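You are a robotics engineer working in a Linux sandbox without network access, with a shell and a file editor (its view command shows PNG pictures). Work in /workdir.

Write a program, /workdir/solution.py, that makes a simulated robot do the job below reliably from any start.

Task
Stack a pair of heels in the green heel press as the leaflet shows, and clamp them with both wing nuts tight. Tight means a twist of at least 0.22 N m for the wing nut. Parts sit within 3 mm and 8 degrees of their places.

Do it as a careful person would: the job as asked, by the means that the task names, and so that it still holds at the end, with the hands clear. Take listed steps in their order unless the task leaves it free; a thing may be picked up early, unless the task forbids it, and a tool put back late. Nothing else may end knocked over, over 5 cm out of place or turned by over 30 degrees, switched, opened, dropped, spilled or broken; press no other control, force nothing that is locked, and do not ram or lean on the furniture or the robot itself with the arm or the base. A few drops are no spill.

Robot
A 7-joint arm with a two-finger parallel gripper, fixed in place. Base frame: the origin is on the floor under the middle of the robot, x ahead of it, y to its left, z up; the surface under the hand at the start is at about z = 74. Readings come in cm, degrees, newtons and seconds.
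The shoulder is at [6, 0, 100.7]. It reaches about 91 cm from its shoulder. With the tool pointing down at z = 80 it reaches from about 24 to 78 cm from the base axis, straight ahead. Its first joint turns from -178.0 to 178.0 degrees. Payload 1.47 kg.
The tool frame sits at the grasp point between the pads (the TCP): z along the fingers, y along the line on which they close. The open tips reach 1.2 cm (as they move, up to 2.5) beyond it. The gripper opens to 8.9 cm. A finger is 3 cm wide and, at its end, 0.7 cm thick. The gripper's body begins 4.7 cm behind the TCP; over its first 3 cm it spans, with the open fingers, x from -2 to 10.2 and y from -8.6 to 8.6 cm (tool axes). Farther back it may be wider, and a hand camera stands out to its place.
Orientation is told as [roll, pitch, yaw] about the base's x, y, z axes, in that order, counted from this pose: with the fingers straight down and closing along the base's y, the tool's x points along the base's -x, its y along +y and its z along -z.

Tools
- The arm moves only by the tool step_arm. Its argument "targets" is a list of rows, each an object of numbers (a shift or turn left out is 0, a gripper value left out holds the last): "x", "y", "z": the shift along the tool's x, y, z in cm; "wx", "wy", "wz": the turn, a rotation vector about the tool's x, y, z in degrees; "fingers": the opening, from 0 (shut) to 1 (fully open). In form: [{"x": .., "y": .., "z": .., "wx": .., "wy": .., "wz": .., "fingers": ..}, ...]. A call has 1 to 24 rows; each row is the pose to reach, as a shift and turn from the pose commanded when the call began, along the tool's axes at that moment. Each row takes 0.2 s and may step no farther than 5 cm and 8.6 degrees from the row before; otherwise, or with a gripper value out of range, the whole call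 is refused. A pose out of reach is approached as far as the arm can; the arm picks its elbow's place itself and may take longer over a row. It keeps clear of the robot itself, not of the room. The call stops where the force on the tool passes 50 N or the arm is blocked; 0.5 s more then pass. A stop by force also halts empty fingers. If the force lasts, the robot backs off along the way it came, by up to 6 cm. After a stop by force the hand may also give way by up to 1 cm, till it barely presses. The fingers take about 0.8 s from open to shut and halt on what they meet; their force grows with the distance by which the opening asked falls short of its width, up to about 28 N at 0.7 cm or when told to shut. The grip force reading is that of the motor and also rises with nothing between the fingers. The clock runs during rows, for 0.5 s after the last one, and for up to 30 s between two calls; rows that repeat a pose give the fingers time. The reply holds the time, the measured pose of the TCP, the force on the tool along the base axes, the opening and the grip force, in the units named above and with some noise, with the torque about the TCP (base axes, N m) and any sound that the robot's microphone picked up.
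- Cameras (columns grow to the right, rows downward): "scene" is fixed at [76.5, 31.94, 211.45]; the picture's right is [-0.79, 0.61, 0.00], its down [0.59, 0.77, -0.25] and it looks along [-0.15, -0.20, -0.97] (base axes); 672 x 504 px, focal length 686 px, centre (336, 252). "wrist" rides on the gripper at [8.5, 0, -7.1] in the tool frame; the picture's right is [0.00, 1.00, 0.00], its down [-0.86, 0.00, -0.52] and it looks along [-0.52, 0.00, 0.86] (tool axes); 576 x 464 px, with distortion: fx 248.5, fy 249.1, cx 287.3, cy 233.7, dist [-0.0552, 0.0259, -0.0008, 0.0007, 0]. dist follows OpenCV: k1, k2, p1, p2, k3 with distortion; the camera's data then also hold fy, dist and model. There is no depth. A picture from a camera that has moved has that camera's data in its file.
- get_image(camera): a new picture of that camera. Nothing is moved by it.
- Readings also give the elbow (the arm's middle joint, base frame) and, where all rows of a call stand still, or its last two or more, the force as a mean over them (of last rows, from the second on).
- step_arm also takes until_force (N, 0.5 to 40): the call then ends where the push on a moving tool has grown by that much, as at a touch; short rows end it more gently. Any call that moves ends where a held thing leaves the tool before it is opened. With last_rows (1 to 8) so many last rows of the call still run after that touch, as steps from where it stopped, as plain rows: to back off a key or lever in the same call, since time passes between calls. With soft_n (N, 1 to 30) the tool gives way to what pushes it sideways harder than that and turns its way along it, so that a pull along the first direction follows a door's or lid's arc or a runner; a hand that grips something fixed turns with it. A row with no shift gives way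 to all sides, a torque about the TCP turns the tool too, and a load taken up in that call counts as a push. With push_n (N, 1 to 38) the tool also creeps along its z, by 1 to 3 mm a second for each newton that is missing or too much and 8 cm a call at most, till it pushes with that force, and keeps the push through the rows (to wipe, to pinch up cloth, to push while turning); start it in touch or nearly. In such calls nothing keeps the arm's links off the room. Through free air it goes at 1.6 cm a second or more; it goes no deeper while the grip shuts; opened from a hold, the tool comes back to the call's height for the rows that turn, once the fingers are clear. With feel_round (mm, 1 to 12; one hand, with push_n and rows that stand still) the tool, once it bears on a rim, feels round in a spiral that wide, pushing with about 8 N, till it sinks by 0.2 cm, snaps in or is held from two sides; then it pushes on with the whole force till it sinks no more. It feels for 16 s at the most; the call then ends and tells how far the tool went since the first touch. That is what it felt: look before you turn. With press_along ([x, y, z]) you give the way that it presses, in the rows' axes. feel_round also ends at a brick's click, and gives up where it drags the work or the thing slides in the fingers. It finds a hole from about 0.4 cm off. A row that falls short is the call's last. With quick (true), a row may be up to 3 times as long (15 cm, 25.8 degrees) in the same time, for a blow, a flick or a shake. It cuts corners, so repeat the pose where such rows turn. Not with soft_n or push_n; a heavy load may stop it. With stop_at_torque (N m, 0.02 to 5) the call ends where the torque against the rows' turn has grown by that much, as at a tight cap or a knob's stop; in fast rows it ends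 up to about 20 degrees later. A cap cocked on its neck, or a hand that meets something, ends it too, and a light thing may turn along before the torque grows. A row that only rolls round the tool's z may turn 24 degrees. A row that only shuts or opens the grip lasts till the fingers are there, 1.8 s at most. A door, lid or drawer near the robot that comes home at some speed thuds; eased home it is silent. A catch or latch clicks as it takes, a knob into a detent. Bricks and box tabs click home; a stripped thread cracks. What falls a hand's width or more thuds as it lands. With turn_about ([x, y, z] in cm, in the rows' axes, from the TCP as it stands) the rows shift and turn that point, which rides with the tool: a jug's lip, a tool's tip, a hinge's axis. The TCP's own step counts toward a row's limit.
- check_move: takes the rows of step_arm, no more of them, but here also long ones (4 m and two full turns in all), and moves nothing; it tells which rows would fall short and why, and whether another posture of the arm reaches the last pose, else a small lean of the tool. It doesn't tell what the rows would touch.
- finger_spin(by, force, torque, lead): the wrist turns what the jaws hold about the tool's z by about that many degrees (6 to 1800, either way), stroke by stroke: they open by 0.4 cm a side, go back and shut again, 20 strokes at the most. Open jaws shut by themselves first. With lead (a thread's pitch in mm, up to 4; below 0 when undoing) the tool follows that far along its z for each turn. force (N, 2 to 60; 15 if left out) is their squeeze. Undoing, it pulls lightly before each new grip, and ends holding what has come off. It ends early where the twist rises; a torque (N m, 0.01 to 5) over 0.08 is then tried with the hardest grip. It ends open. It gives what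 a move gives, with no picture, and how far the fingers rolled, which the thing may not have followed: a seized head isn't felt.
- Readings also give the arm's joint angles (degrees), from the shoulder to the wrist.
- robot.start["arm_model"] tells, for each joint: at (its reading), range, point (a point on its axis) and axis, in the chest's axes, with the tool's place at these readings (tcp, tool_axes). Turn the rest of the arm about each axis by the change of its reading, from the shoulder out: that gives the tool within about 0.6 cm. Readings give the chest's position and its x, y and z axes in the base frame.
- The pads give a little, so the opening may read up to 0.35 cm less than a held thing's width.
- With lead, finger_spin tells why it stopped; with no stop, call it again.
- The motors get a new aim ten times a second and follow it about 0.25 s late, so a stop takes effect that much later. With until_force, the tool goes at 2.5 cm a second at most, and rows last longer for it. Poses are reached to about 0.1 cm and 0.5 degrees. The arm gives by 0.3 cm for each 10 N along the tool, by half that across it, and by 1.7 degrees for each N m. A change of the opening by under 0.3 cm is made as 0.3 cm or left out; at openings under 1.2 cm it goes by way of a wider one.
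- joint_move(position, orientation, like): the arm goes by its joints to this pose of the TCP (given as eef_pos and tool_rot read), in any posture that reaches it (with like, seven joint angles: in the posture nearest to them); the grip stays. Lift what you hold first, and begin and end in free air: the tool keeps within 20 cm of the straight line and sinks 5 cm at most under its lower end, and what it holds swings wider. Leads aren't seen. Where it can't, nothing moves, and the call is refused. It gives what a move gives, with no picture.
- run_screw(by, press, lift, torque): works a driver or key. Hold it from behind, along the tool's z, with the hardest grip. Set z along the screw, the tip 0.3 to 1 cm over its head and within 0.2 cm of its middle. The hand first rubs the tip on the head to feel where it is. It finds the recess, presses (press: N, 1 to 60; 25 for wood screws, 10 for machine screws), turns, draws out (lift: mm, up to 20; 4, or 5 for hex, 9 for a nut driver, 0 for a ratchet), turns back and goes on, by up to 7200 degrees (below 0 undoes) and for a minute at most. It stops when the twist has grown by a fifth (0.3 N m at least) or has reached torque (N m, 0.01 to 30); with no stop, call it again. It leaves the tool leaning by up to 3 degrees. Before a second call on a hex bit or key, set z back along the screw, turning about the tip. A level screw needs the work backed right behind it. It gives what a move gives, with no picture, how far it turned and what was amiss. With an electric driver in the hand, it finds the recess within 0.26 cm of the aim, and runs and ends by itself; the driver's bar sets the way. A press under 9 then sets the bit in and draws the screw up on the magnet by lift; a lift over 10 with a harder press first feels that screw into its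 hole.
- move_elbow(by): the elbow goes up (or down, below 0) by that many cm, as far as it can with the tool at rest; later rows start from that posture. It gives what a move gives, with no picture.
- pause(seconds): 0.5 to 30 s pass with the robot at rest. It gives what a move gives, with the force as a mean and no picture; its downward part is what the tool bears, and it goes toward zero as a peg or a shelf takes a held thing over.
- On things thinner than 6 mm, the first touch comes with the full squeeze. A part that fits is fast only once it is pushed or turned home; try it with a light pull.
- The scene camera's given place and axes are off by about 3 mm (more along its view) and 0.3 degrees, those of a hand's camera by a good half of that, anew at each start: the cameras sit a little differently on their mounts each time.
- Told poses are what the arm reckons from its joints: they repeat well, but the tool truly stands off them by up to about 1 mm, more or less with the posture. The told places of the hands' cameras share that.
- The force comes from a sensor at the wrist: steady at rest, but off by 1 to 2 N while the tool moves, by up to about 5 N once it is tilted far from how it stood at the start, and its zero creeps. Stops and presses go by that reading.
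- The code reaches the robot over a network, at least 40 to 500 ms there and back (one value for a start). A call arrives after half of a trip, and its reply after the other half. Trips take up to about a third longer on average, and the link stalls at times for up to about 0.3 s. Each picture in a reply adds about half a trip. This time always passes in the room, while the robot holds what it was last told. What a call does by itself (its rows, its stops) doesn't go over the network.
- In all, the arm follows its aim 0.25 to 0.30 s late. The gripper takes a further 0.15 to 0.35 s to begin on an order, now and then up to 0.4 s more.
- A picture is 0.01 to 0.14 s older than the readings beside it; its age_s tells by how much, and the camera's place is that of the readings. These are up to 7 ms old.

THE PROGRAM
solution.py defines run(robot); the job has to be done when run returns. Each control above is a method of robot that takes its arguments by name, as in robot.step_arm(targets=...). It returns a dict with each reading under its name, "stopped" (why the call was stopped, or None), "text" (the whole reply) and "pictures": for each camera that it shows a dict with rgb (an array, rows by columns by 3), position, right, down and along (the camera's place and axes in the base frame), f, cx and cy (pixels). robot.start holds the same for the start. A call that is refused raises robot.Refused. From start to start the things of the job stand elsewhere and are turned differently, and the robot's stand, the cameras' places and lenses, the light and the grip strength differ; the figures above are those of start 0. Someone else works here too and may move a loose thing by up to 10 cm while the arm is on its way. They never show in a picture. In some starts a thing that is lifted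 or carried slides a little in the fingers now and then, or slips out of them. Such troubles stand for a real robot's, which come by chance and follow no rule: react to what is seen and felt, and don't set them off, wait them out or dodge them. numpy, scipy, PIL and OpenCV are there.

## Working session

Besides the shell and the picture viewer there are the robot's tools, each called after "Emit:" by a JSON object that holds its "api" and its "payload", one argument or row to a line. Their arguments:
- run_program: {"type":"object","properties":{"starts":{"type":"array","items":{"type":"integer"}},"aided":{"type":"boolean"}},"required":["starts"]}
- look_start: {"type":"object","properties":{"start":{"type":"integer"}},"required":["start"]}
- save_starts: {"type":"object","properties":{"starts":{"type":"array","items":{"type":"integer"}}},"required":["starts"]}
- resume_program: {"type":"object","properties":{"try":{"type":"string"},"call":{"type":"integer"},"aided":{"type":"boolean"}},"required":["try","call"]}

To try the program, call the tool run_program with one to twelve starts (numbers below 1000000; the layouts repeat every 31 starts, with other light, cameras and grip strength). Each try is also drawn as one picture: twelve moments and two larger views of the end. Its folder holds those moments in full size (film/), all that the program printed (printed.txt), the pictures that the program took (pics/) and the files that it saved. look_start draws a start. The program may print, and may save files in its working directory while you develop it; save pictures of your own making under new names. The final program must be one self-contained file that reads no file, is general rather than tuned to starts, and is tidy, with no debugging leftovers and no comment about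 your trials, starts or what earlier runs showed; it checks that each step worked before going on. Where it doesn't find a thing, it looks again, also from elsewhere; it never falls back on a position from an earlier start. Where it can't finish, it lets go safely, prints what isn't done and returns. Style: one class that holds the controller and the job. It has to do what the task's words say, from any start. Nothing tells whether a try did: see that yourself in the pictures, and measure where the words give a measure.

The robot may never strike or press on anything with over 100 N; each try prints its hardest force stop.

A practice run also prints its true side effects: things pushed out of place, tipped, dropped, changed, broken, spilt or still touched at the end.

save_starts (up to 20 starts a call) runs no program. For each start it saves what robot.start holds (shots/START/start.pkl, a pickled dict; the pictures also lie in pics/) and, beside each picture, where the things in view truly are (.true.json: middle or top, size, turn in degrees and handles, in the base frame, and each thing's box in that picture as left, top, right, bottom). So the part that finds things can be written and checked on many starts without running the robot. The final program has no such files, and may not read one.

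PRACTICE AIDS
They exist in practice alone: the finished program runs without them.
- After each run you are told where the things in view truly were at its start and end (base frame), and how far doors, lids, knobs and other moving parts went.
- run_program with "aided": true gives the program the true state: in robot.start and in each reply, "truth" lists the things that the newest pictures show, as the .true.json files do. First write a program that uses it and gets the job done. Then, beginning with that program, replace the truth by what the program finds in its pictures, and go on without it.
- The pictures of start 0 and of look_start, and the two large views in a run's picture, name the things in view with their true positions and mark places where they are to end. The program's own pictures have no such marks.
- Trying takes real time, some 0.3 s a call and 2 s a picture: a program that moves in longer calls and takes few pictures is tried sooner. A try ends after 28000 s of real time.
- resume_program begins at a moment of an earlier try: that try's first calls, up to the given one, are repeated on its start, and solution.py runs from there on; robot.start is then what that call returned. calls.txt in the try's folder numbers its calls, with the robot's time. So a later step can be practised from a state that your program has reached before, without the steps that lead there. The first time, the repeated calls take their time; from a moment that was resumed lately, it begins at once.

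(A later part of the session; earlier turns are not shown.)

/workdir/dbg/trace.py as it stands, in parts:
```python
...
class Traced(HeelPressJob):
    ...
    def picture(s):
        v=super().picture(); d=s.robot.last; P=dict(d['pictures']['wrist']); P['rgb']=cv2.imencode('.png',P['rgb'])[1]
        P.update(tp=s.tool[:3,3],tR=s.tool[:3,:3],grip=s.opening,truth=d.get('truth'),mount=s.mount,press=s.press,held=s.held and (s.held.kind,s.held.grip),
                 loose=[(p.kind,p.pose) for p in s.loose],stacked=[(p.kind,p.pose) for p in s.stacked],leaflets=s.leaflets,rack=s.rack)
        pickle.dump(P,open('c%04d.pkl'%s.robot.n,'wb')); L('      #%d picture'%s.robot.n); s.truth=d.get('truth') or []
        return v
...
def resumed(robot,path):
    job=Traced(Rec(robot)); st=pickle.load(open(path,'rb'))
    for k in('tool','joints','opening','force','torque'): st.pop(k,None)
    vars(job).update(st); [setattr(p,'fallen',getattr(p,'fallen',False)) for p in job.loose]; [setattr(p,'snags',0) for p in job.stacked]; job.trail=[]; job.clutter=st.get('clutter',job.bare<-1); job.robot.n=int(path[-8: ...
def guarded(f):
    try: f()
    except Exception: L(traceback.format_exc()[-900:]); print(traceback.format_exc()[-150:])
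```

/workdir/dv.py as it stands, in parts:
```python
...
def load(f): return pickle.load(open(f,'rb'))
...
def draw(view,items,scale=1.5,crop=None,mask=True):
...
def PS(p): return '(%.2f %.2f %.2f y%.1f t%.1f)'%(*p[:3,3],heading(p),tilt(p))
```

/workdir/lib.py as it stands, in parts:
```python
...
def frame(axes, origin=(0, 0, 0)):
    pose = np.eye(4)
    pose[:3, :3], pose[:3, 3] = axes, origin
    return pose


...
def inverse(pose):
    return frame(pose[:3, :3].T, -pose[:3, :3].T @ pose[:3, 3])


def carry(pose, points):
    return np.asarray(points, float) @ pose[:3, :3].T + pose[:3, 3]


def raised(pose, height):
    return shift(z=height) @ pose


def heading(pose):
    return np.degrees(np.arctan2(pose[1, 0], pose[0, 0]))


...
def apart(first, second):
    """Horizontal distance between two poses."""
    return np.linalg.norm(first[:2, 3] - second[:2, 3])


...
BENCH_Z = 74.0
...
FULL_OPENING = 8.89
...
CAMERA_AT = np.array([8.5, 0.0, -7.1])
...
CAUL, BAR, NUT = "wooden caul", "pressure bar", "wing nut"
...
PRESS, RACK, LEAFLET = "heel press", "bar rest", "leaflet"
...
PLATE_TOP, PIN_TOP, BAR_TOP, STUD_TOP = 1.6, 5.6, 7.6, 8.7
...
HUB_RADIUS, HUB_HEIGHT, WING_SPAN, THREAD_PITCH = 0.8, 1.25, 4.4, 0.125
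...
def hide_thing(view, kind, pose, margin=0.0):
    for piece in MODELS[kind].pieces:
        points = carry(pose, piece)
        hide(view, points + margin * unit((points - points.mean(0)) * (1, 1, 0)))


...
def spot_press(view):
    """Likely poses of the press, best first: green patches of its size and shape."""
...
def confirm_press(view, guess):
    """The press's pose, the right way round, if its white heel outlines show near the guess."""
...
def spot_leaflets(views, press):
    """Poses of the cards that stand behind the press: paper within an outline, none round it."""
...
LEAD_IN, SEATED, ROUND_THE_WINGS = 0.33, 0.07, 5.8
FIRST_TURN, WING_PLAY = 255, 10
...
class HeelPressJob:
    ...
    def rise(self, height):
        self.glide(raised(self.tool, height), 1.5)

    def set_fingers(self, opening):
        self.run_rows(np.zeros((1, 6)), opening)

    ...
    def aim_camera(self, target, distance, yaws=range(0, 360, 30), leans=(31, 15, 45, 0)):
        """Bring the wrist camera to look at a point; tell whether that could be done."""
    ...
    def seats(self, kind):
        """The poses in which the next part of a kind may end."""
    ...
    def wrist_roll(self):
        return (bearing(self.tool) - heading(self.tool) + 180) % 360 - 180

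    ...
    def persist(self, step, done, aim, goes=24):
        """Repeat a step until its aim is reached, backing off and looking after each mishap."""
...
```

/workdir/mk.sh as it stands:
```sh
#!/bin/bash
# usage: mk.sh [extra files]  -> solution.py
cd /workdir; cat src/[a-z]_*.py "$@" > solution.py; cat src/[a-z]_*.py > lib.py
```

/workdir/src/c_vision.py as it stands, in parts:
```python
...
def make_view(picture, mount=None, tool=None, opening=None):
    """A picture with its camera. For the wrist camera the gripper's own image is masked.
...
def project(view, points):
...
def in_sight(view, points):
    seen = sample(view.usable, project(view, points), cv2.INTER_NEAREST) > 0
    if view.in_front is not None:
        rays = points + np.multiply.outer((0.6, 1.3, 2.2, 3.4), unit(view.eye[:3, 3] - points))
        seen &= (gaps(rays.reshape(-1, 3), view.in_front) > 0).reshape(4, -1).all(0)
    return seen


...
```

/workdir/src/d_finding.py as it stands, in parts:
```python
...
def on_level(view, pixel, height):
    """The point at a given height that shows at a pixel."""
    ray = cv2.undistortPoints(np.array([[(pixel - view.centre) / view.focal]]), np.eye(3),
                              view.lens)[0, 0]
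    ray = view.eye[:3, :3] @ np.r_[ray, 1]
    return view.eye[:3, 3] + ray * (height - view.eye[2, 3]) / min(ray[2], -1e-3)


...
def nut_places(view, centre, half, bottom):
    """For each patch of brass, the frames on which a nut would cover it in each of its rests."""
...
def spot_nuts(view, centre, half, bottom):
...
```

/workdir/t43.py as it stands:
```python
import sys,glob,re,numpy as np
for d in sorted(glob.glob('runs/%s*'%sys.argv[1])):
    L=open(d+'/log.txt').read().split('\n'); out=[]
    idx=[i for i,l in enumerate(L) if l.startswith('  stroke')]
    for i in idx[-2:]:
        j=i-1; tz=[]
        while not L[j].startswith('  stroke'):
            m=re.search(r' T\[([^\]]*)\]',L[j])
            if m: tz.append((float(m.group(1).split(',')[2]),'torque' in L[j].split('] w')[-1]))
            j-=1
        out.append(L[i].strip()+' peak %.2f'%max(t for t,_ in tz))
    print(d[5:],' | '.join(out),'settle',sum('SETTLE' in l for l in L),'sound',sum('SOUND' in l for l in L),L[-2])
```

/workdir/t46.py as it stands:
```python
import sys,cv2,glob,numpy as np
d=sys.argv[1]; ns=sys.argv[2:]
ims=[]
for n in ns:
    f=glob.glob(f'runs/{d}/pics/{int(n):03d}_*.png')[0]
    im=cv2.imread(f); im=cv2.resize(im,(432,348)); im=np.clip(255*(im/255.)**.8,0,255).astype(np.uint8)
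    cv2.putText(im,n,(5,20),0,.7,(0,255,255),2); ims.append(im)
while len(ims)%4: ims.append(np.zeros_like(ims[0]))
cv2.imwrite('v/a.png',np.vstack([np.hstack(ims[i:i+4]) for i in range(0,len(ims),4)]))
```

```bash
cd /workdir && cat runs/054_start234/pics/009_wrist.json | tr -d '\n ' | cut -c1-700; echo; sed -n 312,350p <(cat src/c_vision.py src/d_finding.py) ; cat > uv.py <<'E'
from dv import *
def uview(d,n,opening=8.89):
    f=f'runs/{d}/pics/{n:03d}_wrist'
    P=json.load(open(f+'.json')); P['rgb']=cv2.imread(f+'.png')[:,:,::-1]
    axes=Rotation.from_matrix(np.c_[P['right'],P['down'],P['along']]).as_matrix()
    cam=frame(np.c_[[0,1,0],[-0.855,0,-0.518],[-0.518,0,0.855]],CAMERA_AT)
    tool=frame(axes,P['position'])@inverse(cam)
    v=make_view(P,None,tool,opening); v.tool=tool; return v
def upics(d): return sorted(int(os.path.basename(f)[:-10]) for f in glob.glob(f'runs/{d}/pics/*_wrist.png'))
E
cat > t47.py <<'E'
from uv import *
d='054_start234'; N=np.array([87.6,6,74.8]); ims=[]
for n in upics(d):
    if n>620: break
    v=uview(d,n); 
    if not in_sight(v,N[None])[0] or (N-v.eye[:3,3])@v.eye[:3,2]<5: continue
    c=on_level(v,v.centre,BENCH_Z); half=min(v.eye[2,3]-BENCH_Z+6,34)
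    F=spot_nuts(v,N,4,BENCH_Z)
    print(n,v.eye[:3,3],project(v,N).round(),'inrange',abs(c-N)[:2].max()<half,[(PS(p.pose),round(p.trust,2)) for p in F],len(list(nut_places(v,N,4,BENCH_Z))))
    im=draw(v,[],3,(N,35),False); cv2.putText(im,str(n),(5,20),0,.7,(0,255,255),2); ims.append(im)
ims=ims[:24]
while len(ims)%8: ims.append(ims[0]*0)
cv2.imwrite('v/a.png',np.vstack([np.hstack(ims[i:i+8]) for i in range(0,len(ims),8)]))
E
python3 t47.py | head -40
```

```text
{"position":[66.77,-19.95,94.84],"right":[-0.3419,-0.9398,0.0027],"down":[-0.9015,0.3288,0.2816],"along":[-0.2656,0.0939,-0.9596],"f":248.5,"cx":287.3,"cy":233.7,"fy":249.1,"dist":[-0.0552,0.0259,-0.0008,0.0007,0],"model":"radial","age_s":0.018}

    rated = []
    for yaw in range(-9, 10, 3):
        score = np.zeros(len(places))
        for rim, inward in rims:
            total = count = 0
            inner, outer = (carry(press, places[:, None] + carry(turn(Z, yaw), points))
                            for points in (rim + inward, rim - inward))
            for view, paper in zip(views, papers):
                inner_at, outer_at = project(view, inner), project(view, outer)
                seen = sample(view.usable, inner_at) * sample(view.usable, outer_at)
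                total += (seen * (sample(paper, inner_at) - sample(paper, outer_at))).sum(1)
                count += seen.sum(1, dtype=float)
            score += total / (count + 3)
        rated += [(score[i], press @ shift(*places[i]) @ turn(Z, yaw))
                  for i in np.nonzero(score > 0.8)[0]]
    found = []
    for score, pose in sorted(rated, key=lambda entry: -entry[0]):
        if all(apart(pose, other) > 41 for other in found):
            found.append(fit(views, LEAFLET, pose, (0.7, 0.7, 0.2, 0, 0, 2)))
    return found


def outline_places(view, kinds, centre, half, height, yaws, cell, least, count):
    """Poses at which the top face of one of the kinds, at that height, matches the edges."""
    margin = int(max(np.linalg.norm(MODELS[kind].outline, axis=1).max() for kind in kinds) / cell)
    tones, seen, points = plan_view(view, (*centre[:2], height), half + (margin + 1) * cell, cell)
    tried = list(product(kinds, yaws))
    outlines = [(carry(turn(Z, yaw), MODELS[kind].top[::2, :3]),
                 carry(turn(Z, yaw), MODELS[kind].top[::2, 3:6])) for kind, yaw in tried]
    score, which = sweep(edge_field(tones, seen), cell, outlines, margin + 1)
    places = []
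    for row, column in summits(score, least, int(1.5 / cell), count):
        kind, yaw = tried[which[row, column]]
        x, y, _ = points[row + margin + 1, column + margin + 1]
        places.append(shift(x, y, height - MODELS[kind].thickness) @ turn(Z, yaw))
    return places


def face_tones(view, kind, pose):
25 [ 69.13  -1.06 106.02] [144. 289.] inrange True [('(86.97 5.13 74.80 y138.3 t90.0)', np.float64(0.53))] 1
280 [ 61.41 -22.68  94.33] [ 91. 340.] inrange True [] 0
333 [ 61.31 -22.95  95.03] [ 93. 335.] inrange True [] 0
411 [ 43.38 -34.02  94.44] [464.  50.] inrange False [] 0
419 [ 43.43 -34.06  91.8 ] [472.  35.] inrange False [] 0
458 [ 70.42 -18.12 100.08] [  6. 205.] inrange True [] 0
462 [ 81.28   9.06 100.04] [318. 170.] inrange True [('(86.76 5.28 74.80 y136.6 t90.0)', np.float64(0.89))] 1
491 [ 70.46 -17.82  99.97] [59. 67.] inrange True [] 1
496 [ 81.28   9.21 100.02] [345. 195.] inrange True [('(86.66 5.29 74.80 y136.6 t90.0)', np.float64(0.91))] 1
516 [69.23 -0.84 99.97] [409.  85.] inrange True [('(86.59 5.33 74.80 y136.9 t90.0)', np.float64(0.7))] 1
519 [ 52.75 -27.84  98.39] [264. 391.] inrange True [] 0
532 [ 66.34 -26.39  98.43] [248. 360.] inrange True [] 0
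541 [67.92 -1.99 98.38] [559.  53.] inrange True [('(86.45 5.24 74.80 y137.6 t90.0)', np.float64(0.51))] 1
556 [ 81.25   9.22 100.06] [357. 229.] inrange True [('(86.60 5.24 74.80 y137.2 t90.0)', np.float64(0.91))] 1
585 [ 70.38 -17.98 100.06] [58. 67.] inrange True [] 1
589 [ 81.35   9.14 100.03] [345. 194.] inrange True [('(86.66 5.31 74.80 y136.3 t90.0)', np.float64(0.91))] 1
615 [ 70.38 -18.03  99.99] [56. 65.] inrange True [] 1
620 [ 81.32   9.12 100.04] [344. 195.] inrange True [('(86.70 5.30 74.80 y136.6 t90.0)', np.float64(0.89))] 1
```

View /workdir/v/a.png

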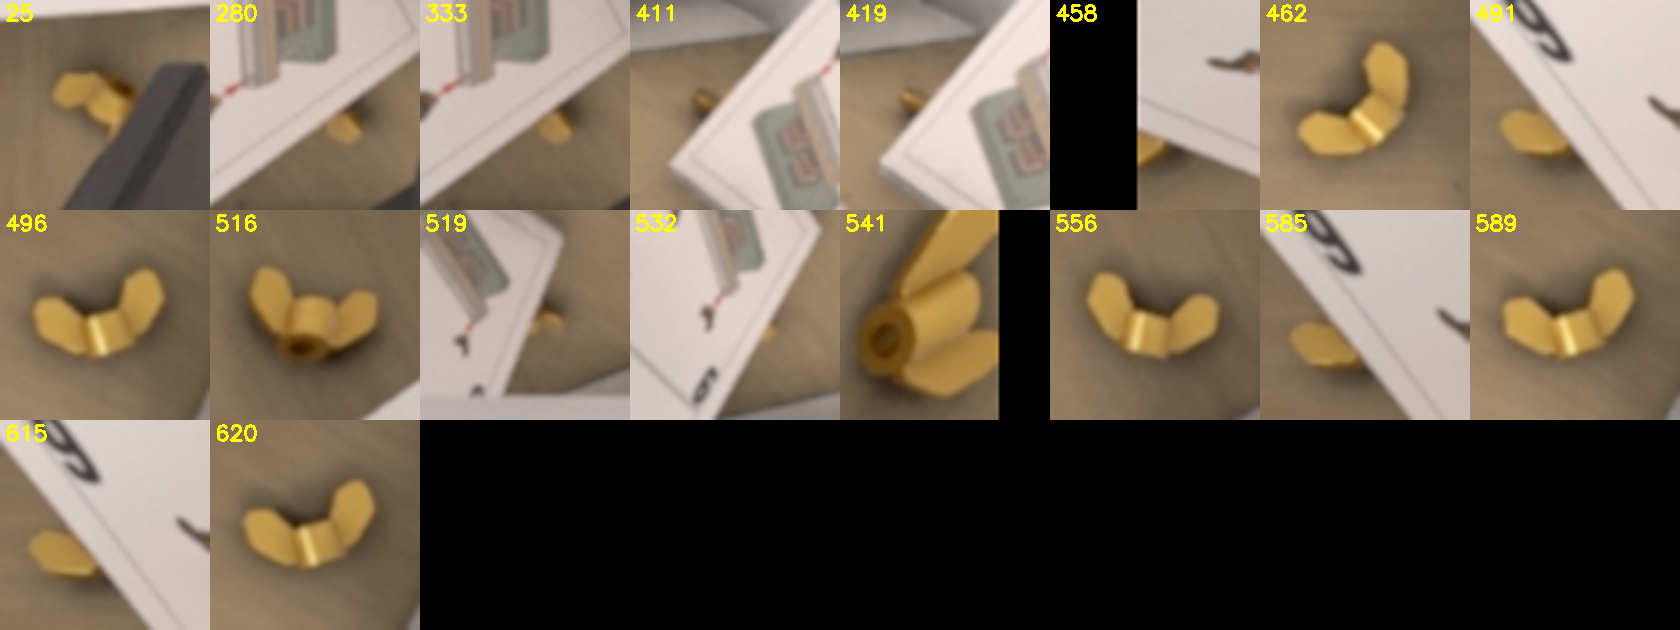

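```bash
cd /workdir && cat >> uv.py <<'E'
def sview(d,n):
    f=f'runs/{d}/pics/{n:03d}_scene'
    P=json.load(open(f+'.json')); P['rgb']=cv2.imread(f+'.png')[:,:,::-1]; return make_view(P)
def first_views(d):
    s=max(int(os.path.basename(f)[:3]) for f in glob.glob(f'runs/{d}/pics/*_scene.png'))
    V=[sview(d,s),uview(d,s+1)]
    for _,g in spot_press(V[1])+spot_press(V[0]):
        P=confirm_press(V[1],g)
        if P is not None: return V,P
E
cat > t48.py <<'E'
from uv import *
d='054_start234'
V,P=first_views(d); Ls=spot_leaflets(V,P); print(PS(P),[PS(l) for l in Ls])
ims=[]
for v in V+[uview(d,462)]:
    for L in Ls: hide_thing(v,LEAFLET,L)
    im=draw(v,[(LEAFLET,L) for L in Ls],1); ims.append(cv2.resize(im,(620,480)))
cv2.imwrite('v/a.png',np.hstack(ims))
E
python3 t48.py
```

```text
(61.59 -18.00 74.00 y-89.8 t0.0) ['(80.88 -12.30 74.00 y-95.0 t0.0)']
```

View /workdir/v/a.png

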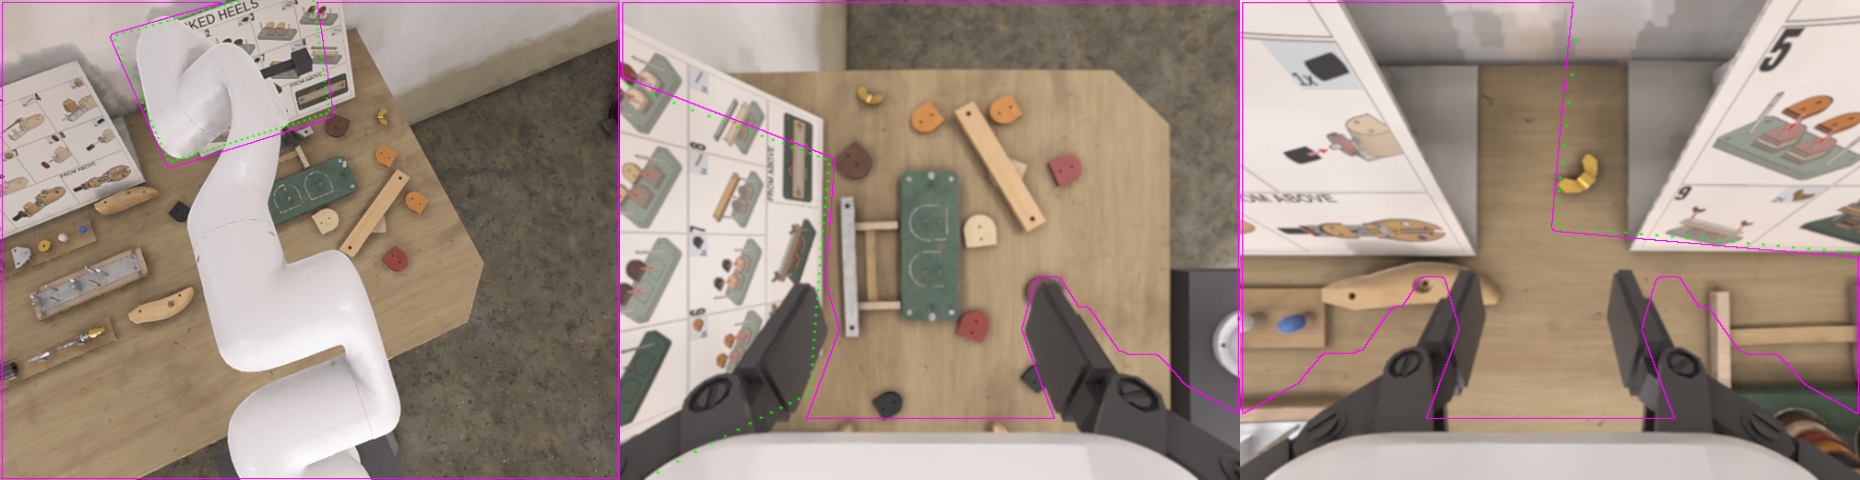

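```bash
cd /workdir && cat > t49.py <<'E'
from uv import *
for d in sorted(glob.glob('runs/05[34]_start*')):
    d=d[5:]; V,P=first_views(d); Ls=spot_leaflets(V,P)
    print(d,PS(P),[np.r_[(inverse(P)@l)[:2,3],heading(inverse(P)@l)].round(1).tolist() for l in Ls])
E
python3 t49.py; grep -v "step_arm$\|joint_move$\|get_image$" runs/054_start241/calls.txt | head; tail -3 runs/054_start241/calls.txt
```

```text
053_start222 (52.31 8.67 74.02 y-180.0 t0.0) [[0.7, 18.0, 1.5], [-54.3, 17.7, -0.1]]
053_start223 (57.02 -6.38 74.01 y179.9 t0.0) [[-9.2, 17.0, -1.2], [-53.8, 17.9, -0.2]]
053_start224 (57.13 8.48 73.99 y-180.0 t0.0) [[-0.0, 18.4, -0.1]]
053_start225 (52.07 -11.41 74.01 y179.9 t0.0) [[0.6, 18.1, 1.2], [-52.9, 18.7, 0.3]]
053_start226 (52.17 -1.31 73.99 y179.9 t0.0) [[0.4, 19.0, 0.3], [-54.1, 18.2, -0.4]]
053_start227 (51.89 -6.49 74.01 y180.0 t0.0) [[0.2, 17.5, -0.4], [-54.8, 18.5, -0.7]]
053_start228 (52.16 3.51 74.02 y-179.8 t0.0) [[-0.0, 18.4, -0.2], [-54.9, 18.7, -0.6]]
053_start229 (61.78 -18.01 73.99 y-90.1 t0.0) [[-0.8, 18.9, -2.6], [-55.2, 18.0, 0.2]]
053_start230 (61.33 2.04 74.00 y-89.9 t0.0) [[-0.1, 18.5, 0.2], [-53.9, 21.0, -9.2]]
053_start231 (52.19 -1.25 74.01 y179.9 t0.0) [[-0.4, 17.6, -0.1], [-54.5, 18.3, -1.7]]
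053_start232 (51.99 -1.28 74.02 y180.0 t0.0) [[0.1, 18.4, -0.1], [-54.6, 18.7, -1.0]]
053_start233 (56.94 3.43 73.99 y180.0 t0.0) [[-0.2, 18.6, -0.1], [-55.0, 18.6, 0.1]]
054_start234 (61.59 -18.00 74.00 y-89.8 t0.0) [[-5.6, 19.3, -5.1]]
054_start235 (61.72 2.03 74.02 y-90.2 t0.0) [[-0.0, 18.4, 0.2], [-52.7, 18.0, 1.5]]
054_start236 (61.44 2.02 73.99 y-89.9 t0.0) [[0.5, 17.6, -0.3], [-54.2, 17.8, -0.2]]
054_start237 (51.85 -6.51 74.01 y179.9 t0.0) [[0.1, 18.0, -0.2], [-54.8, 18.1, 0.3]]
054_start238 (35.68 -45.10 74.01 y135.2 t0.0) [[0.2, 18.5, -0.0], [-54.5, 18.0, -0.2]]
054_start239 (52.20 8.10 74.00 y179.9 t0.0) [[-0.0, 18.4, -0.1], [-54.8, 18.2, 0.2]]
054_start240 (3.39 -47.21 74.01 y90.0 t0.0) [[-0.2, 18.5, -0.1], [-54.9, 18.5, -0.1]]
054_start241 (61.76 -18.03 74.00 y-90.0 t0.0) [[-0.0, 18.4, 0.2], [-53.8, 18.6, -2.9]]
054_start242 (61.57 -28.10 73.99 y-89.9 t0.0) [[-0.4, 18.3, -0.2]]
054_start243 (56.76 3.73 73.99 y-179.9 t0.0) [[-0.8, 18.4, 0.1], [-55.7, 18.3, 0.3]]
054_start244 (52.04 8.60 74.00 y-179.9 t0.0) [[0.0, 18.4, 0.1], [-54.7, 18.5, -0.7]]
054_start245 (51.73 -6.55 73.99 y179.9 t0.0) [[-4.6, 17.8, -2.4], [-55.0, 18.3, 0.1]]
762 1474.0 s step_arm
763 1475.4 s step_arm
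764 1478.4 s step_arm
```

View /workdir/runs/054_start241/film.png

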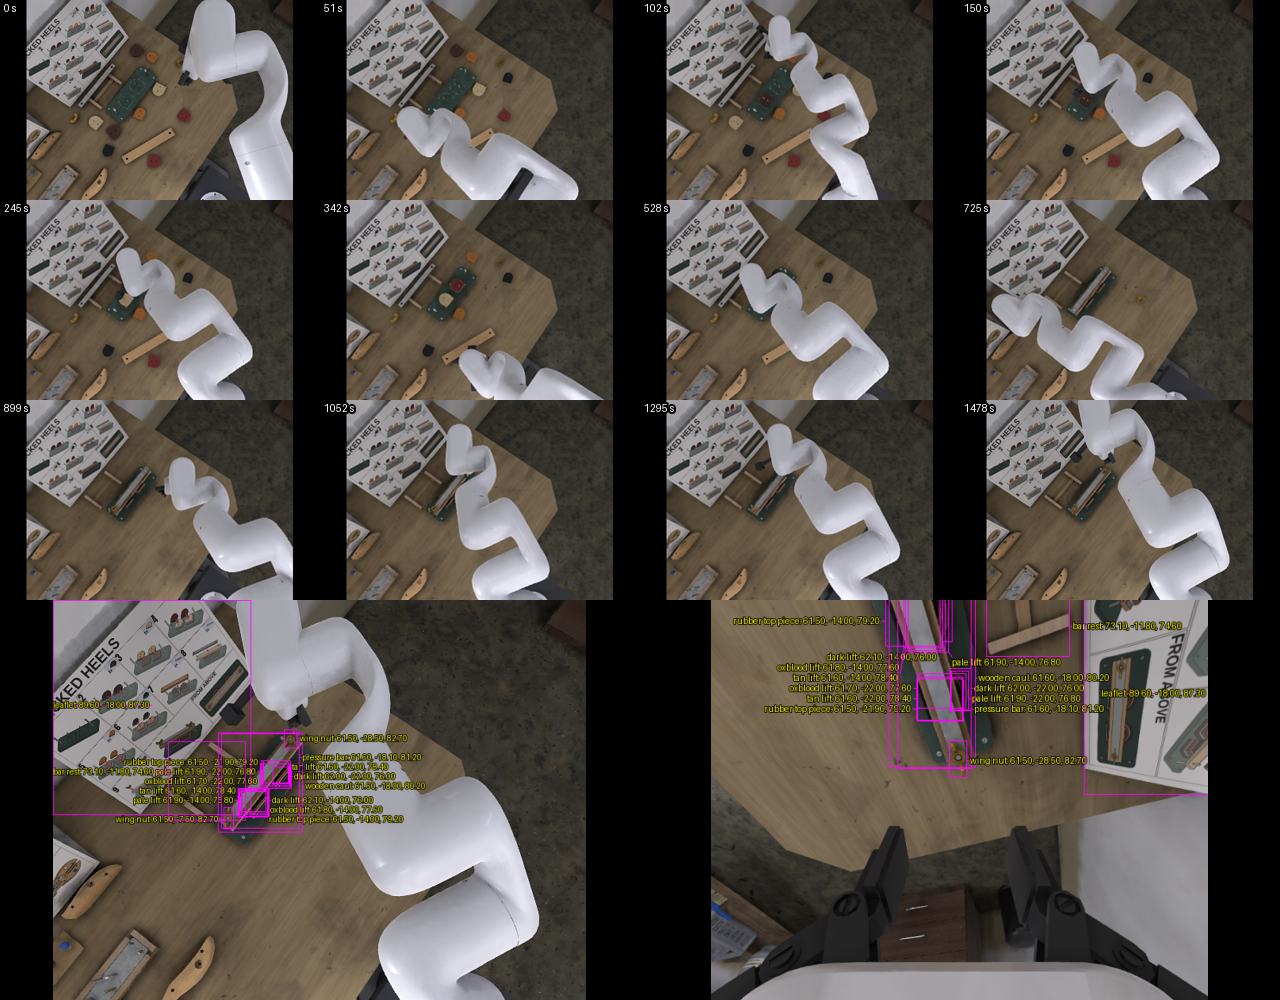

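```bash
cd /workdir && cp solution.py final_053.py && rm -rf src_bak053 && cp -r src src_bak053 && ./mk.sh dbg/trace.py && cat lg.sh
```

```text
#!/bin/bash
# usage: lg.sh RUNPREFIX [pattern]
for d in runs/$1*; do echo "== $d"; grep -E "${2:-DROP|HUNT|MISHAP|Error|Stop|END}" $d/log.txt | grep -v "on purpose" | cut -c1-${W:-190} | head -${N:-30}; done
```

Emit:
{"api": "run_program", "payload": {
  "starts": [237,241]
}}

```text
start 237: the program ran to its end; ended at 1407 s after 656 calls; force stops 0; side effects: none; picture: runs/055_start237/film.png
truly, at the start (base frame, cm): dark lift middle [70.3, 18.3, 74.4], turned -93.0 degrees; dark lift middle [36.7, -12.7, 74.4], turned -108.0 degrees; pale lift middle [36.2, 14.8, 74.4], turned 9.0 degrees; pale lift middle [70.7, -5.0, 74.4], turned -149.0 degrees; oxblood lift middle [28.3, 15.6, 74.4], turned -102.0 degrees; oxblood lift middle [71.3, -14.8, 74.4], turned 43.0 degrees; tan lift middle [25.9, -4.4, 74.4], turned 139.0 degrees; tan lift middle [34.7, -3.7, 74.4], turned 170.0 degrees; rubber top piece middle [67.3, 3.8, 74.4], turned -53.0 degrees; rubber top piece middle [32.2, 4.5, 74.4], turned 76.0 degrees; wooden caul middle [53.8, 15.2, 74.6], turned 148.0 degrees; pressure bar middle [50.9, -20.7, 75.6], turned -178.0 degrees; wing nut middle [81.7, -2.8, 74.8], turned -126.0 degrees; wing nut middle [23.7, -12.0, 74.8], turned -65.0 degrees
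truly, at the end (base frame, cm): dark lift middle [48.1, -7.0, 76.0], turned -180.0 degrees; dark lift middle [56.0, -7.0, 76.0], turned 180.0 degrees; pale lift middle [48.0, -6.9, 76.8], turned -180.0 degrees; pale lift middle [56.0, -6.8, 76.8], turned 180.0 degrees; oxblood lift middle [56.0, -6.7, 77.6], turned 180.0 degrees; oxblood lift middle [48.0, -6.7, 77.6], turned -180.0 degrees; tan lift middle [48.1, -6.5, 78.4], turned -180.0 degrees; tan lift middle [56.0, -6.5, 78.4], turned 180.0 degrees; rubber top piece middle [56.0, -6.5, 79.2], turned 180.0 degrees; rubber top piece middle [48.0, -6.5, 79.2], turned 180.0 degrees; wooden caul middle [52.1, -6.5, 80.2], turned 180.0 degrees; pressure bar middle [52.1, -6.6, 81.2], turned 180.0 degrees; wing nut middle [62.5, -6.5, 82.7], turned 117.0 degrees; wing nut middle [41.5, -6.5, 82.7], turned -69.0 degrees; bar rest middle [50.8, -17.4, 74.6], turned -178.0 degrees; leaflet middle [52.1, -34.2, 87.3], turned 180.0 degrees
Trying again: the fingers missed the dark lift.

start 241: the program ran to its end; ended at 1194 s after 595 calls; force stops 0; side effects: none; picture: runs/055_start241/film.png
truly, at the start (base frame, cm): dark lift middle [57.4, -0.5, 74.4], turned 163.0 degrees; dark lift middle [72.9, -35.5, 74.4], turned -4.0 degrees; pale lift middle [53.1, -26.5, 74.4], turned 8.0 degrees; pale lift middle [66.8, 1.5, 74.4], turned -91.0 degrees; oxblood lift middle [36.9, -23.7, 74.4], turned 87.0 degrees; oxblood lift middle [36.1, -0.5, 74.4], turned 121.0 degrees; tan lift middle [53.4, -13.1, 74.4], turned -167.0 degrees; tan lift middle [65.2, -37.3, 74.4], turned -91.0 degrees; rubber top piece middle [54.5, 7.8, 74.4], turned 13.0 degrees; rubber top piece middle [45.8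, -39.2, 74.4], turned -160.0 degrees; wooden caul middle [41.9, -4.2, 74.6], turned 67.0 degrees; pressure bar middle [76.4, -11.8, 75.6], turned -90.0 degrees; wing nut middle [74.8, 5.5, 74.8], turned 101.0 degrees; wing nut middle [53.2, -42.9, 74.8], turned -81.0 degrees
truly, at the end (base frame, cm): dark lift middle [62.1, -14.0, 76.0], turned -91.0 degrees; dark lift middle [62.1, -22.0, 76.0], turned -90.0 degrees; pale lift middle [61.9, -13.9, 76.8], turned -90.0 degrees; pale lift middle [61.9, -22.0, 76.8], turned -90.0 degrees; oxblood lift middle [61.7, -13.9, 77.6], turned -90.0 degrees; oxblood lift middle [61.7, -22.0, 77.6], turned -90.0 degrees; tan lift middle [61.6, -22.0, 78.4], turned -90.0 degrees; tan lift middle [61.6, -13.9, 78.4], turned -90.0 degrees; rubber top piece middle [61.4, -13.9, 79.2], turned -90.0 degrees; rubber top piece middle [61.5, -22.0, 79.2], turned -90.0 degrees; wooden caul middle [61.6, -17.9, 80.2], turned 90.0 degrees; pressure bar middle [61.6, -18.0, 81.2], turned 90.0 degrees; wing nut middle [61.5, -7.5, 82.7], turned 116.0 degrees; wing nut middle [61.5, -28.5, 82.7], turned 101.0 degrees; bar rest middle [73.1, -11.8, 74.6], turned -90.0 degrees; leaflet middle [89.6, -18.0, 87.3], turned -90.0 degrees
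Trying again: the rubber top piece slipped out of the fingers.
```

```bash
cd /workdir; ls runs/054_start237/pics | grep png | sed 's/_wrist.png//' | sort -n | tail -32 | tr '\n' ' '; ls runs/054_start237/film; python3 t46.py 054_start237 $(ls runs/054_start237/pics | grep wrist.png | sed 's/_wrist.png//' | sort -n | tail -20 | sed -n '1p;2p;3p;4p;5p;6p;7p;8p;9p;14p;19p;20p')
```

```text
255 257 266 270 272 280 282 290 295 302 304 312 316 318 325 328 330 338 346 348 350 358 362 364 375 383 390 393 396 404 407 409 00_0s.png
01_59s.png
02_115s.png
03_189s.png
04_308s.png
05_486s.png
06_789s.png
07_981s.png
08_1212s.png
09_1500s.png
10_1844s.png
11_2238s.png
```

View /workdir/v/a.png

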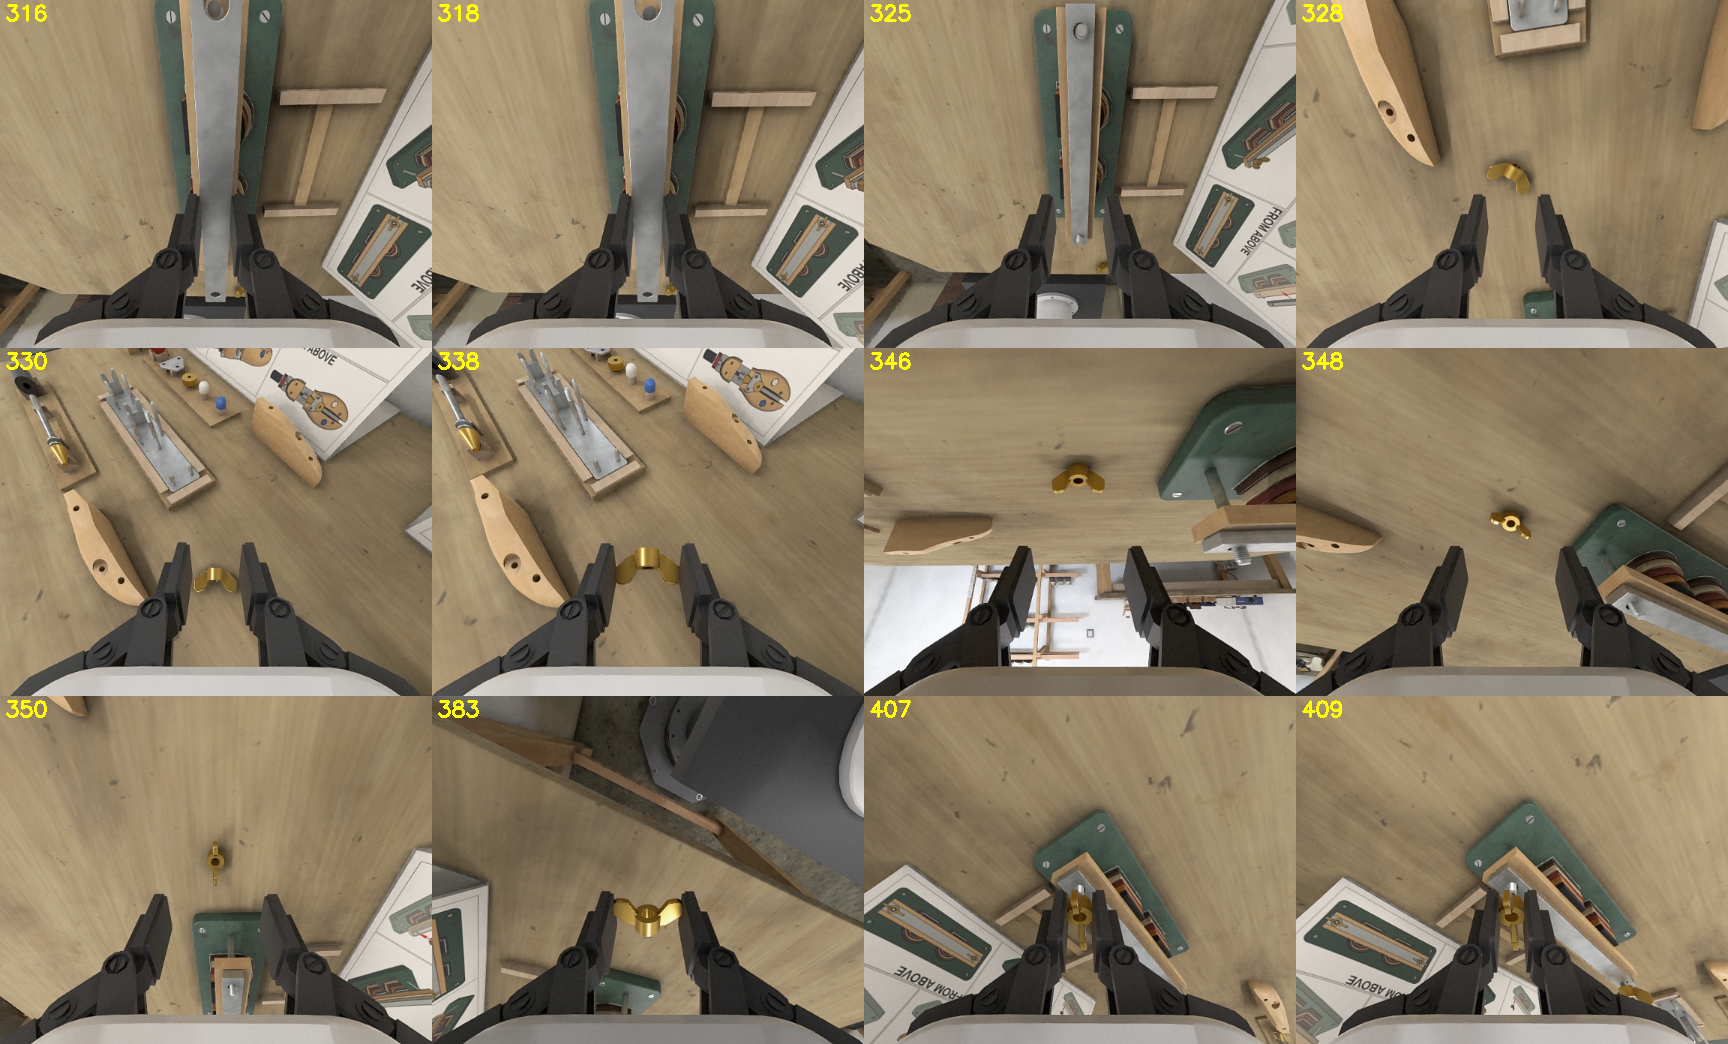

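```bash
cd /workdir && cat dbg/e31.py | head -40; sed -n 70,90p dbg/trace.py; grep -n "SEATED\|LEAD_IN\|FIRST_TURN\|WING_PLAY\|FREE_RUNNING" src/e_grasps.py; sed -n '392,412p' runs/054_start237/calls.txt | tr '\n' ';'; echo; awk 'NR>400 && $4=="joint_move"{printf "%s ",$1}' runs/054_start237/calls.txt
```

```text
class Leaver(Traced):
    todo=['feel','pull']
    def catch_thread(s,stud,turned):
        if not turned and s.todo:
            if s.todo.pop(0)=='pull': s.roll_wrist(100,8,push_n=6,turn_about=s.held.grip[:3,3].tolist())
            lost=s.held; s.let_go(0.6); s.falls[NUT]=s.tool@lost.grip; raise Mishap('left on the stud on purpose')
        return super().catch_thread(stud,turned)
def run(robot):
    job=resumed(robot,'/workdir/runs/049_start206/state0310.pkl'); job.__class__=Leaver
    def rest():
        for count in range(14):
            job.persist(job.mount_next, lambda: len(job.stacked) > count, "mount")
        job.persist(job.clamp, lambda: job.clamped, "tighten the wing nuts")
        job.rise(10)
    guarded(rest); L('END')
def run(robot):
    job=Traced(Rec(robot))
    try: job.run()
    except Exception: L(traceback.format_exc()); print(traceback.format_exc()[-200:])
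    L('END cpu %.0f'%_time.process_time())
def resumed(robot,path):
    job=Traced(Rec(robot)); st=pickle.load(open(path,'rb'))
    for k in('tool','joints','opening','force','torque'): st.pop(k,None)
    vars(job).update(st); [setattr(p,'fallen',getattr(p,'fallen',False)) for p in job.loose]; [setattr(p,'snags',0) for p in job.stacked]; job.trail=[]; job.clutter=st.get('clutter',job.bare<-1); job.robot.n=int(path[-8:-4]); return job
def guarded(f):
    try: f()
    except Exception: L(traceback.format_exc()[-900:]); print(traceback.format_exc()[-150:])
6:FREE_RUNNING, SNUG, TIGHT = 0.09, 0.2, 0.42
7:LEAD_IN, SEATED, ROUND_THE_WINGS = 0.33, 0.07, 5.8
8:FIRST_TURN, WING_PLAY = 255, 10
392 810.0 s step_arm;393 815.3 s step_arm;394 817.4 s step_arm;395 820.0 s step_arm;396 821.2 s step_arm;397 823.3 s step_arm;398 828.6 s step_arm;399 831.0 s step_arm;400 833.7 s step_arm;401 834.9 s step_arm;402 836.9 s step_arm;403 841.4 s step_arm;404 843.0 s step_arm;405 845.7 s step_arm;406 847.0 s step_arm;407 848.6 s step_arm;408 854.2 s step_arm;409 856.1 s step_arm;410 858.7 s step_arm;411 859.9 s step_arm;412 861.8 s step_arm;
429 430 440 463 464 474 497 498 508 531 532 542 565 566 576 599 600 610 628 629 684 685 695 718 719 729 752 753 763 786 787 797 820 821 831 854 855 865 889 904 919 
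```

```bash
cd /workdir && n=$(grep get_image runs/054_start237/calls.txt | tail -1 | cut -d' ' -f1); sed -n "$((n-2)),$((n+16))p" runs/054_start237/calls.txt | tr '\n' ';'; echo; python3 t43.py 055 2>&1 | tail -8; grep -E "stroke|SETTLE" runs/055_start237/log.txt | tail -14; grep "^press" runs/055_start237/log.txt; ls runs/055_start237/state*|tail -3; grep -B14 -m1 "  stroke" runs/055_start237/log.txt | cut -c1-170
```

```text
361 725.7 s get_image;362 727.7 s step_arm;363 728.1 s get_image;364 730.1 s step_arm;365 731.4 s step_arm;366 744.0 s step_arm;367 748.0 s step_arm;368 752.1 s step_arm;369 754.1 s step_arm;370 756.3 s step_arm;371 758.3 s step_arm;372 759.6 s step_arm;373 760.6 s step_arm;374 765.4 s joint_move;375 768.6 s step_arm;376 769.8 s step_arm;377 771.5 s step_arm;378 776.9 s step_arm;379 778.5 s step_arm;
055_start237 stroke x62 T0.42 gap 0.003->0.002 True peak 0.13 | stroke x41 T0.42 gap 0.002->0.002 True peak 0.15 settle 0 sound 0 END cpu 79
055_start241 stroke x62 T0.42 gap 0.004->0.004 True peak 0.19 | stroke x62 T0.42 gap 0.004->0.003 True peak 0.17 settle 0 sound 0 END cpu 76
  stroke x62 T0.42 gap 0.303->0.241 False
  stroke x62 T0.42 gap 0.241->0.178 False
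  stroke x62 T0.42 gap 0.178->0.116 False
  stroke x62 T0.42 gap 0.116->0.053 False
  stroke x62 T0.20 gap 0.053->0.033 False
  stroke x41 T0.20 gap 0.054->0.033 False
  stroke x41 T0.20 gap 0.033->0.012 False
  stroke x62 T0.20 gap 0.033->0.012 False
  stroke x62 T0.20 gap 0.012->0.006 True
  stroke x41 T0.20 gap 0.012->0.007 True
  stroke x41 T0.42 gap 0.007->0.002 True
  stroke x62 T0.42 gap 0.006->0.003 True
  stroke x62 T0.42 gap 0.003->0.002 True
  stroke x41 T0.42 gap 0.002->0.002 True
press (51.96 -6.51 74.06 y179.8 t0.0) mount [-0.01 -0.01  0.05 -0.08  0.13  0.  ] leaflets ['(51.74 -24.53 74.09 y179.8 t0.0)', '(106.62 -24.76 74.01 y-179.9 t0.0)']
runs/055_start237/state0396.pkl
runs/055_start237/state0416.pkl
runs/055_start237/state0443.pkl
  feel [-0.24, 0.16, -0.42] dz -0.42 stopped in row 3: it sank and bears again, or is held from t
      #462 step (16, {'wz': 127.5}) {'push_n': 6, 'turn_about': [0.3813764344471977, -0.003782104617990001, 2.4369240518959288]} t926 [41.36, -6.47, 84.94] [2.4, 1.7, -16
      #463 step (16, {'wz': 127.5}) {'push_n': 6, 'turn_about': [0.3813764344471977, -0.003782104617990001, 2.4369240518959288]} t930 [41.6, -6.1, 84.83] [-2.4, 1.3, 68.1
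      #464 step (14, {'x': 0.02, 'y': -0.04, 'z': -1.0}) {'until_force': 10} t932 [41.6, -6.1, 84.83] [-2.4, 1.3, 67.9] F[1.3, -3.1, -0.3] T[0.03, -0.08, 0.02] w1.63 stop
      #465 step (1, {'fingers': 0.65})  t934 [41.38, -5.94, 84.79] [-2.1, 1.3, 67.9] F[-0.3, -0.3, 0.6] T[0.04, -0.04, 0.01] w5.83 
      #466 step (6, {'x': 0.16, 'y': -0.26, 'z': -6.99})  t936 [41.39, -5.91, 91.82] [-2.2, 1.3, 67.9] F[-0.3, 0.0, 0.3] T[-0.01, -0.04, 0.0] w5.83 
      #467 step (2, {'z': -0.5})  t937 [41.42, -5.95, 92.32] [-2.2, 1.3, 67.9] F[-0.1, -0.5, 0.4] T[0.06, -0.01, 0.0] w5.83 
      #468 step (1, {'fingers': 0.65})  t938 [41.4, -5.94, 92.3] [-2.2, 1.3, 67.9] F[-0.2, -0.3, 0.6] T[0.04, -0.02, 0.0] w5.83 
      #469 join   t943 [41.46, -6.45, 90.18] [0.1, 0.0, -102.8] F[-0.1, -0.4, 0.3] T[0.04, -0.01, 0.0] w5.83  q [ -8 -16  -2 145  -1  51 -87] dq 2
      #470 step (12, {'x': -0.03, 'z': 5.21, 'wx': 0.1, 'wz': -0.06}) {'until_force': 5} t946 [41.46, -6.53, 84.99] [0.1, 0.0, -102.9] F[-0.4, -0.3, 0.8] T[0.04, -0.05, 0
      #471 step (2, {'x': 0.05, 'z': 0.32, 'wx': 0.1, 'wz': -0.16})  t948 [41.48, -6.44, 84.66] [-0.3, 0.0, -102.6] F[-0.1, -0.2, 0.4] T[0.02, -0.01, 0.0] w5.83 
      #472 step (1, {'fingers': 0.0})  t950 [41.56, -6.46, 84.68] [-0.1, 0.0, -102.6] F[2.4, -0.6, 0.6] T[-0.01, -0.05, -0.01] w1.68 
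      #473 step (17, {'wz': 197.7}) {'stop_at_torque': 0.09} t956 [41.52, -6.53, 84.63] [0.0, 0.0, 59.8] F[3.0, -2.3, 0.2] T[0.05, 0.03, -0.02] w1.60 
      #474 step (1, {'fingers': 0.65})  t957 [41.45, -6.49, 84.67] [0.1, 0.0, 59.8] F[-0.5, -0.1, 0.1] T[-0.01, -0.06, 0.0] w5.76 
  stroke x41 T0.42 gap 0.681->0.616 False
```

```bash
cd /workdir && cat > dbg/e32.py <<'E'

def side(job):
    job.set_fingers(FULL_OPENING)
    for x in (-8,0,8):
        if job.aim_camera(carry(job.press,(x,0,6.2)),17,heading(job.press)+np.array([90,80,100,70,110]),(90,80,70,100)): job.picture(); L('SIDE',job.robot.n)
def run(robot):
    job=resumed(robot,'/workdir/runs/055_start237/state0443.pkl'); job.robot.n=371; job.loose=[]
    job.stacked=[p for p in job.stacked if p.kind!=NUT]
    r=job.wrist_roll(); L('roll',r)
    for stud in sorted(job.seats(NUT),key=lambda s:-apart(s,job.tool)):
        job.stacked.append(SimpleNamespace(kind=NUT,stud=stud,pose=raised(stud,-.8),roll=r-WING_PLAY,gap=STUD_TOP-BAR_TOP-LEAD_IN-THREAD_PITCH*255/360,snags=6))
    def rest():
        job.rise(4); side(job)
        job.persist(job.clamp, lambda: job.clamped, "tighten the wing nuts")
        job.rise(10); side(job)
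    guarded(rest); L('END')
E
./mk.sh dbg/trace.py dbg/e32.py
```

```text
(no output)
```

Emit:
{"api": "resume_program", "payload": {
  "try": "054_start237",
  "call": 371
}}

```text
start 237: the program ran to its end; ended at 1149 s after 166 calls; force stops 0; side effects: none; picture: runs/056_start237/film.png
truly, at the start (base frame, cm): dark lift middle [70.3, 18.3, 74.4], turned -93.0 degrees; dark lift middle [36.7, -12.7, 74.4], turned -108.0 degrees; pale lift middle [36.2, 14.8, 74.4], turned 9.0 degrees; pale lift middle [70.7, -5.0, 74.4], turned -149.0 degrees; oxblood lift middle [28.3, 15.6, 74.4], turned -102.0 degrees; oxblood lift middle [71.3, -14.8, 74.4], turned 43.0 degrees; tan lift middle [25.9, -4.4, 74.4], turned 139.0 degrees; tan lift middle [34.7, -3.7, 74.4], turned 170.0 degrees; rubber top piece middle [67.3, 3.8, 74.4], turned -53.0 degrees; rubber top piece middle [32.2, 4.5, 74.4], turned 76.0 degrees; wooden caul middle [53.8, 15.2, 74.6], turned 148.0 degrees; pressure bar middle [50.9, -20.7, 75.6], turned -178.0 degrees; wing nut middle [81.7, -2.8, 74.8], turned -126.0 degrees; wing nut middle [23.7, -12.0, 74.8], turned -65.0 degrees
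truly, at the end (base frame, cm): dark lift middle [48.1, -7.0, 76.0], turned -180.0 degrees; dark lift middle [56.0, -7.0, 76.0], turned 179.0 degrees; pale lift middle [48.1, -6.8, 76.8], turned -180.0 degrees; pale lift middle [56.0, -6.9, 76.8], turned -180.0 degrees; oxblood lift middle [48.1, -6.7, 77.6], turned -180.0 degrees; oxblood lift middle [56.0, -6.7, 77.6], turned -180.0 degrees; tan lift middle [48.0, -6.6, 78.4], turned 179.0 degrees; tan lift middle [56.0, -6.6, 78.4], turned -180.0 degrees; rubber top piece middle [56.0, -6.5, 79.2], turned -180.0 degrees; rubber top piece middle [48.0, -6.5, 79.2], turned 179.0 degrees; wooden caul middle [52.1, -6.5, 80.2], turned -180.0 degrees; pressure bar middle [52.1, -6.5, 81.3], turned 0.0 degrees; wing nut middle [62.5, -6.5, 82.8], turned -109.0 degrees; wing nut middle [41.5, -6.5, 82.8], turned -106.0 degrees; bar rest middle [50.8, -17.4, 74.6], turned -178.0 degrees; leaflet middle [52.1, -34.2, 87.3], turned 180.0 degrees
```

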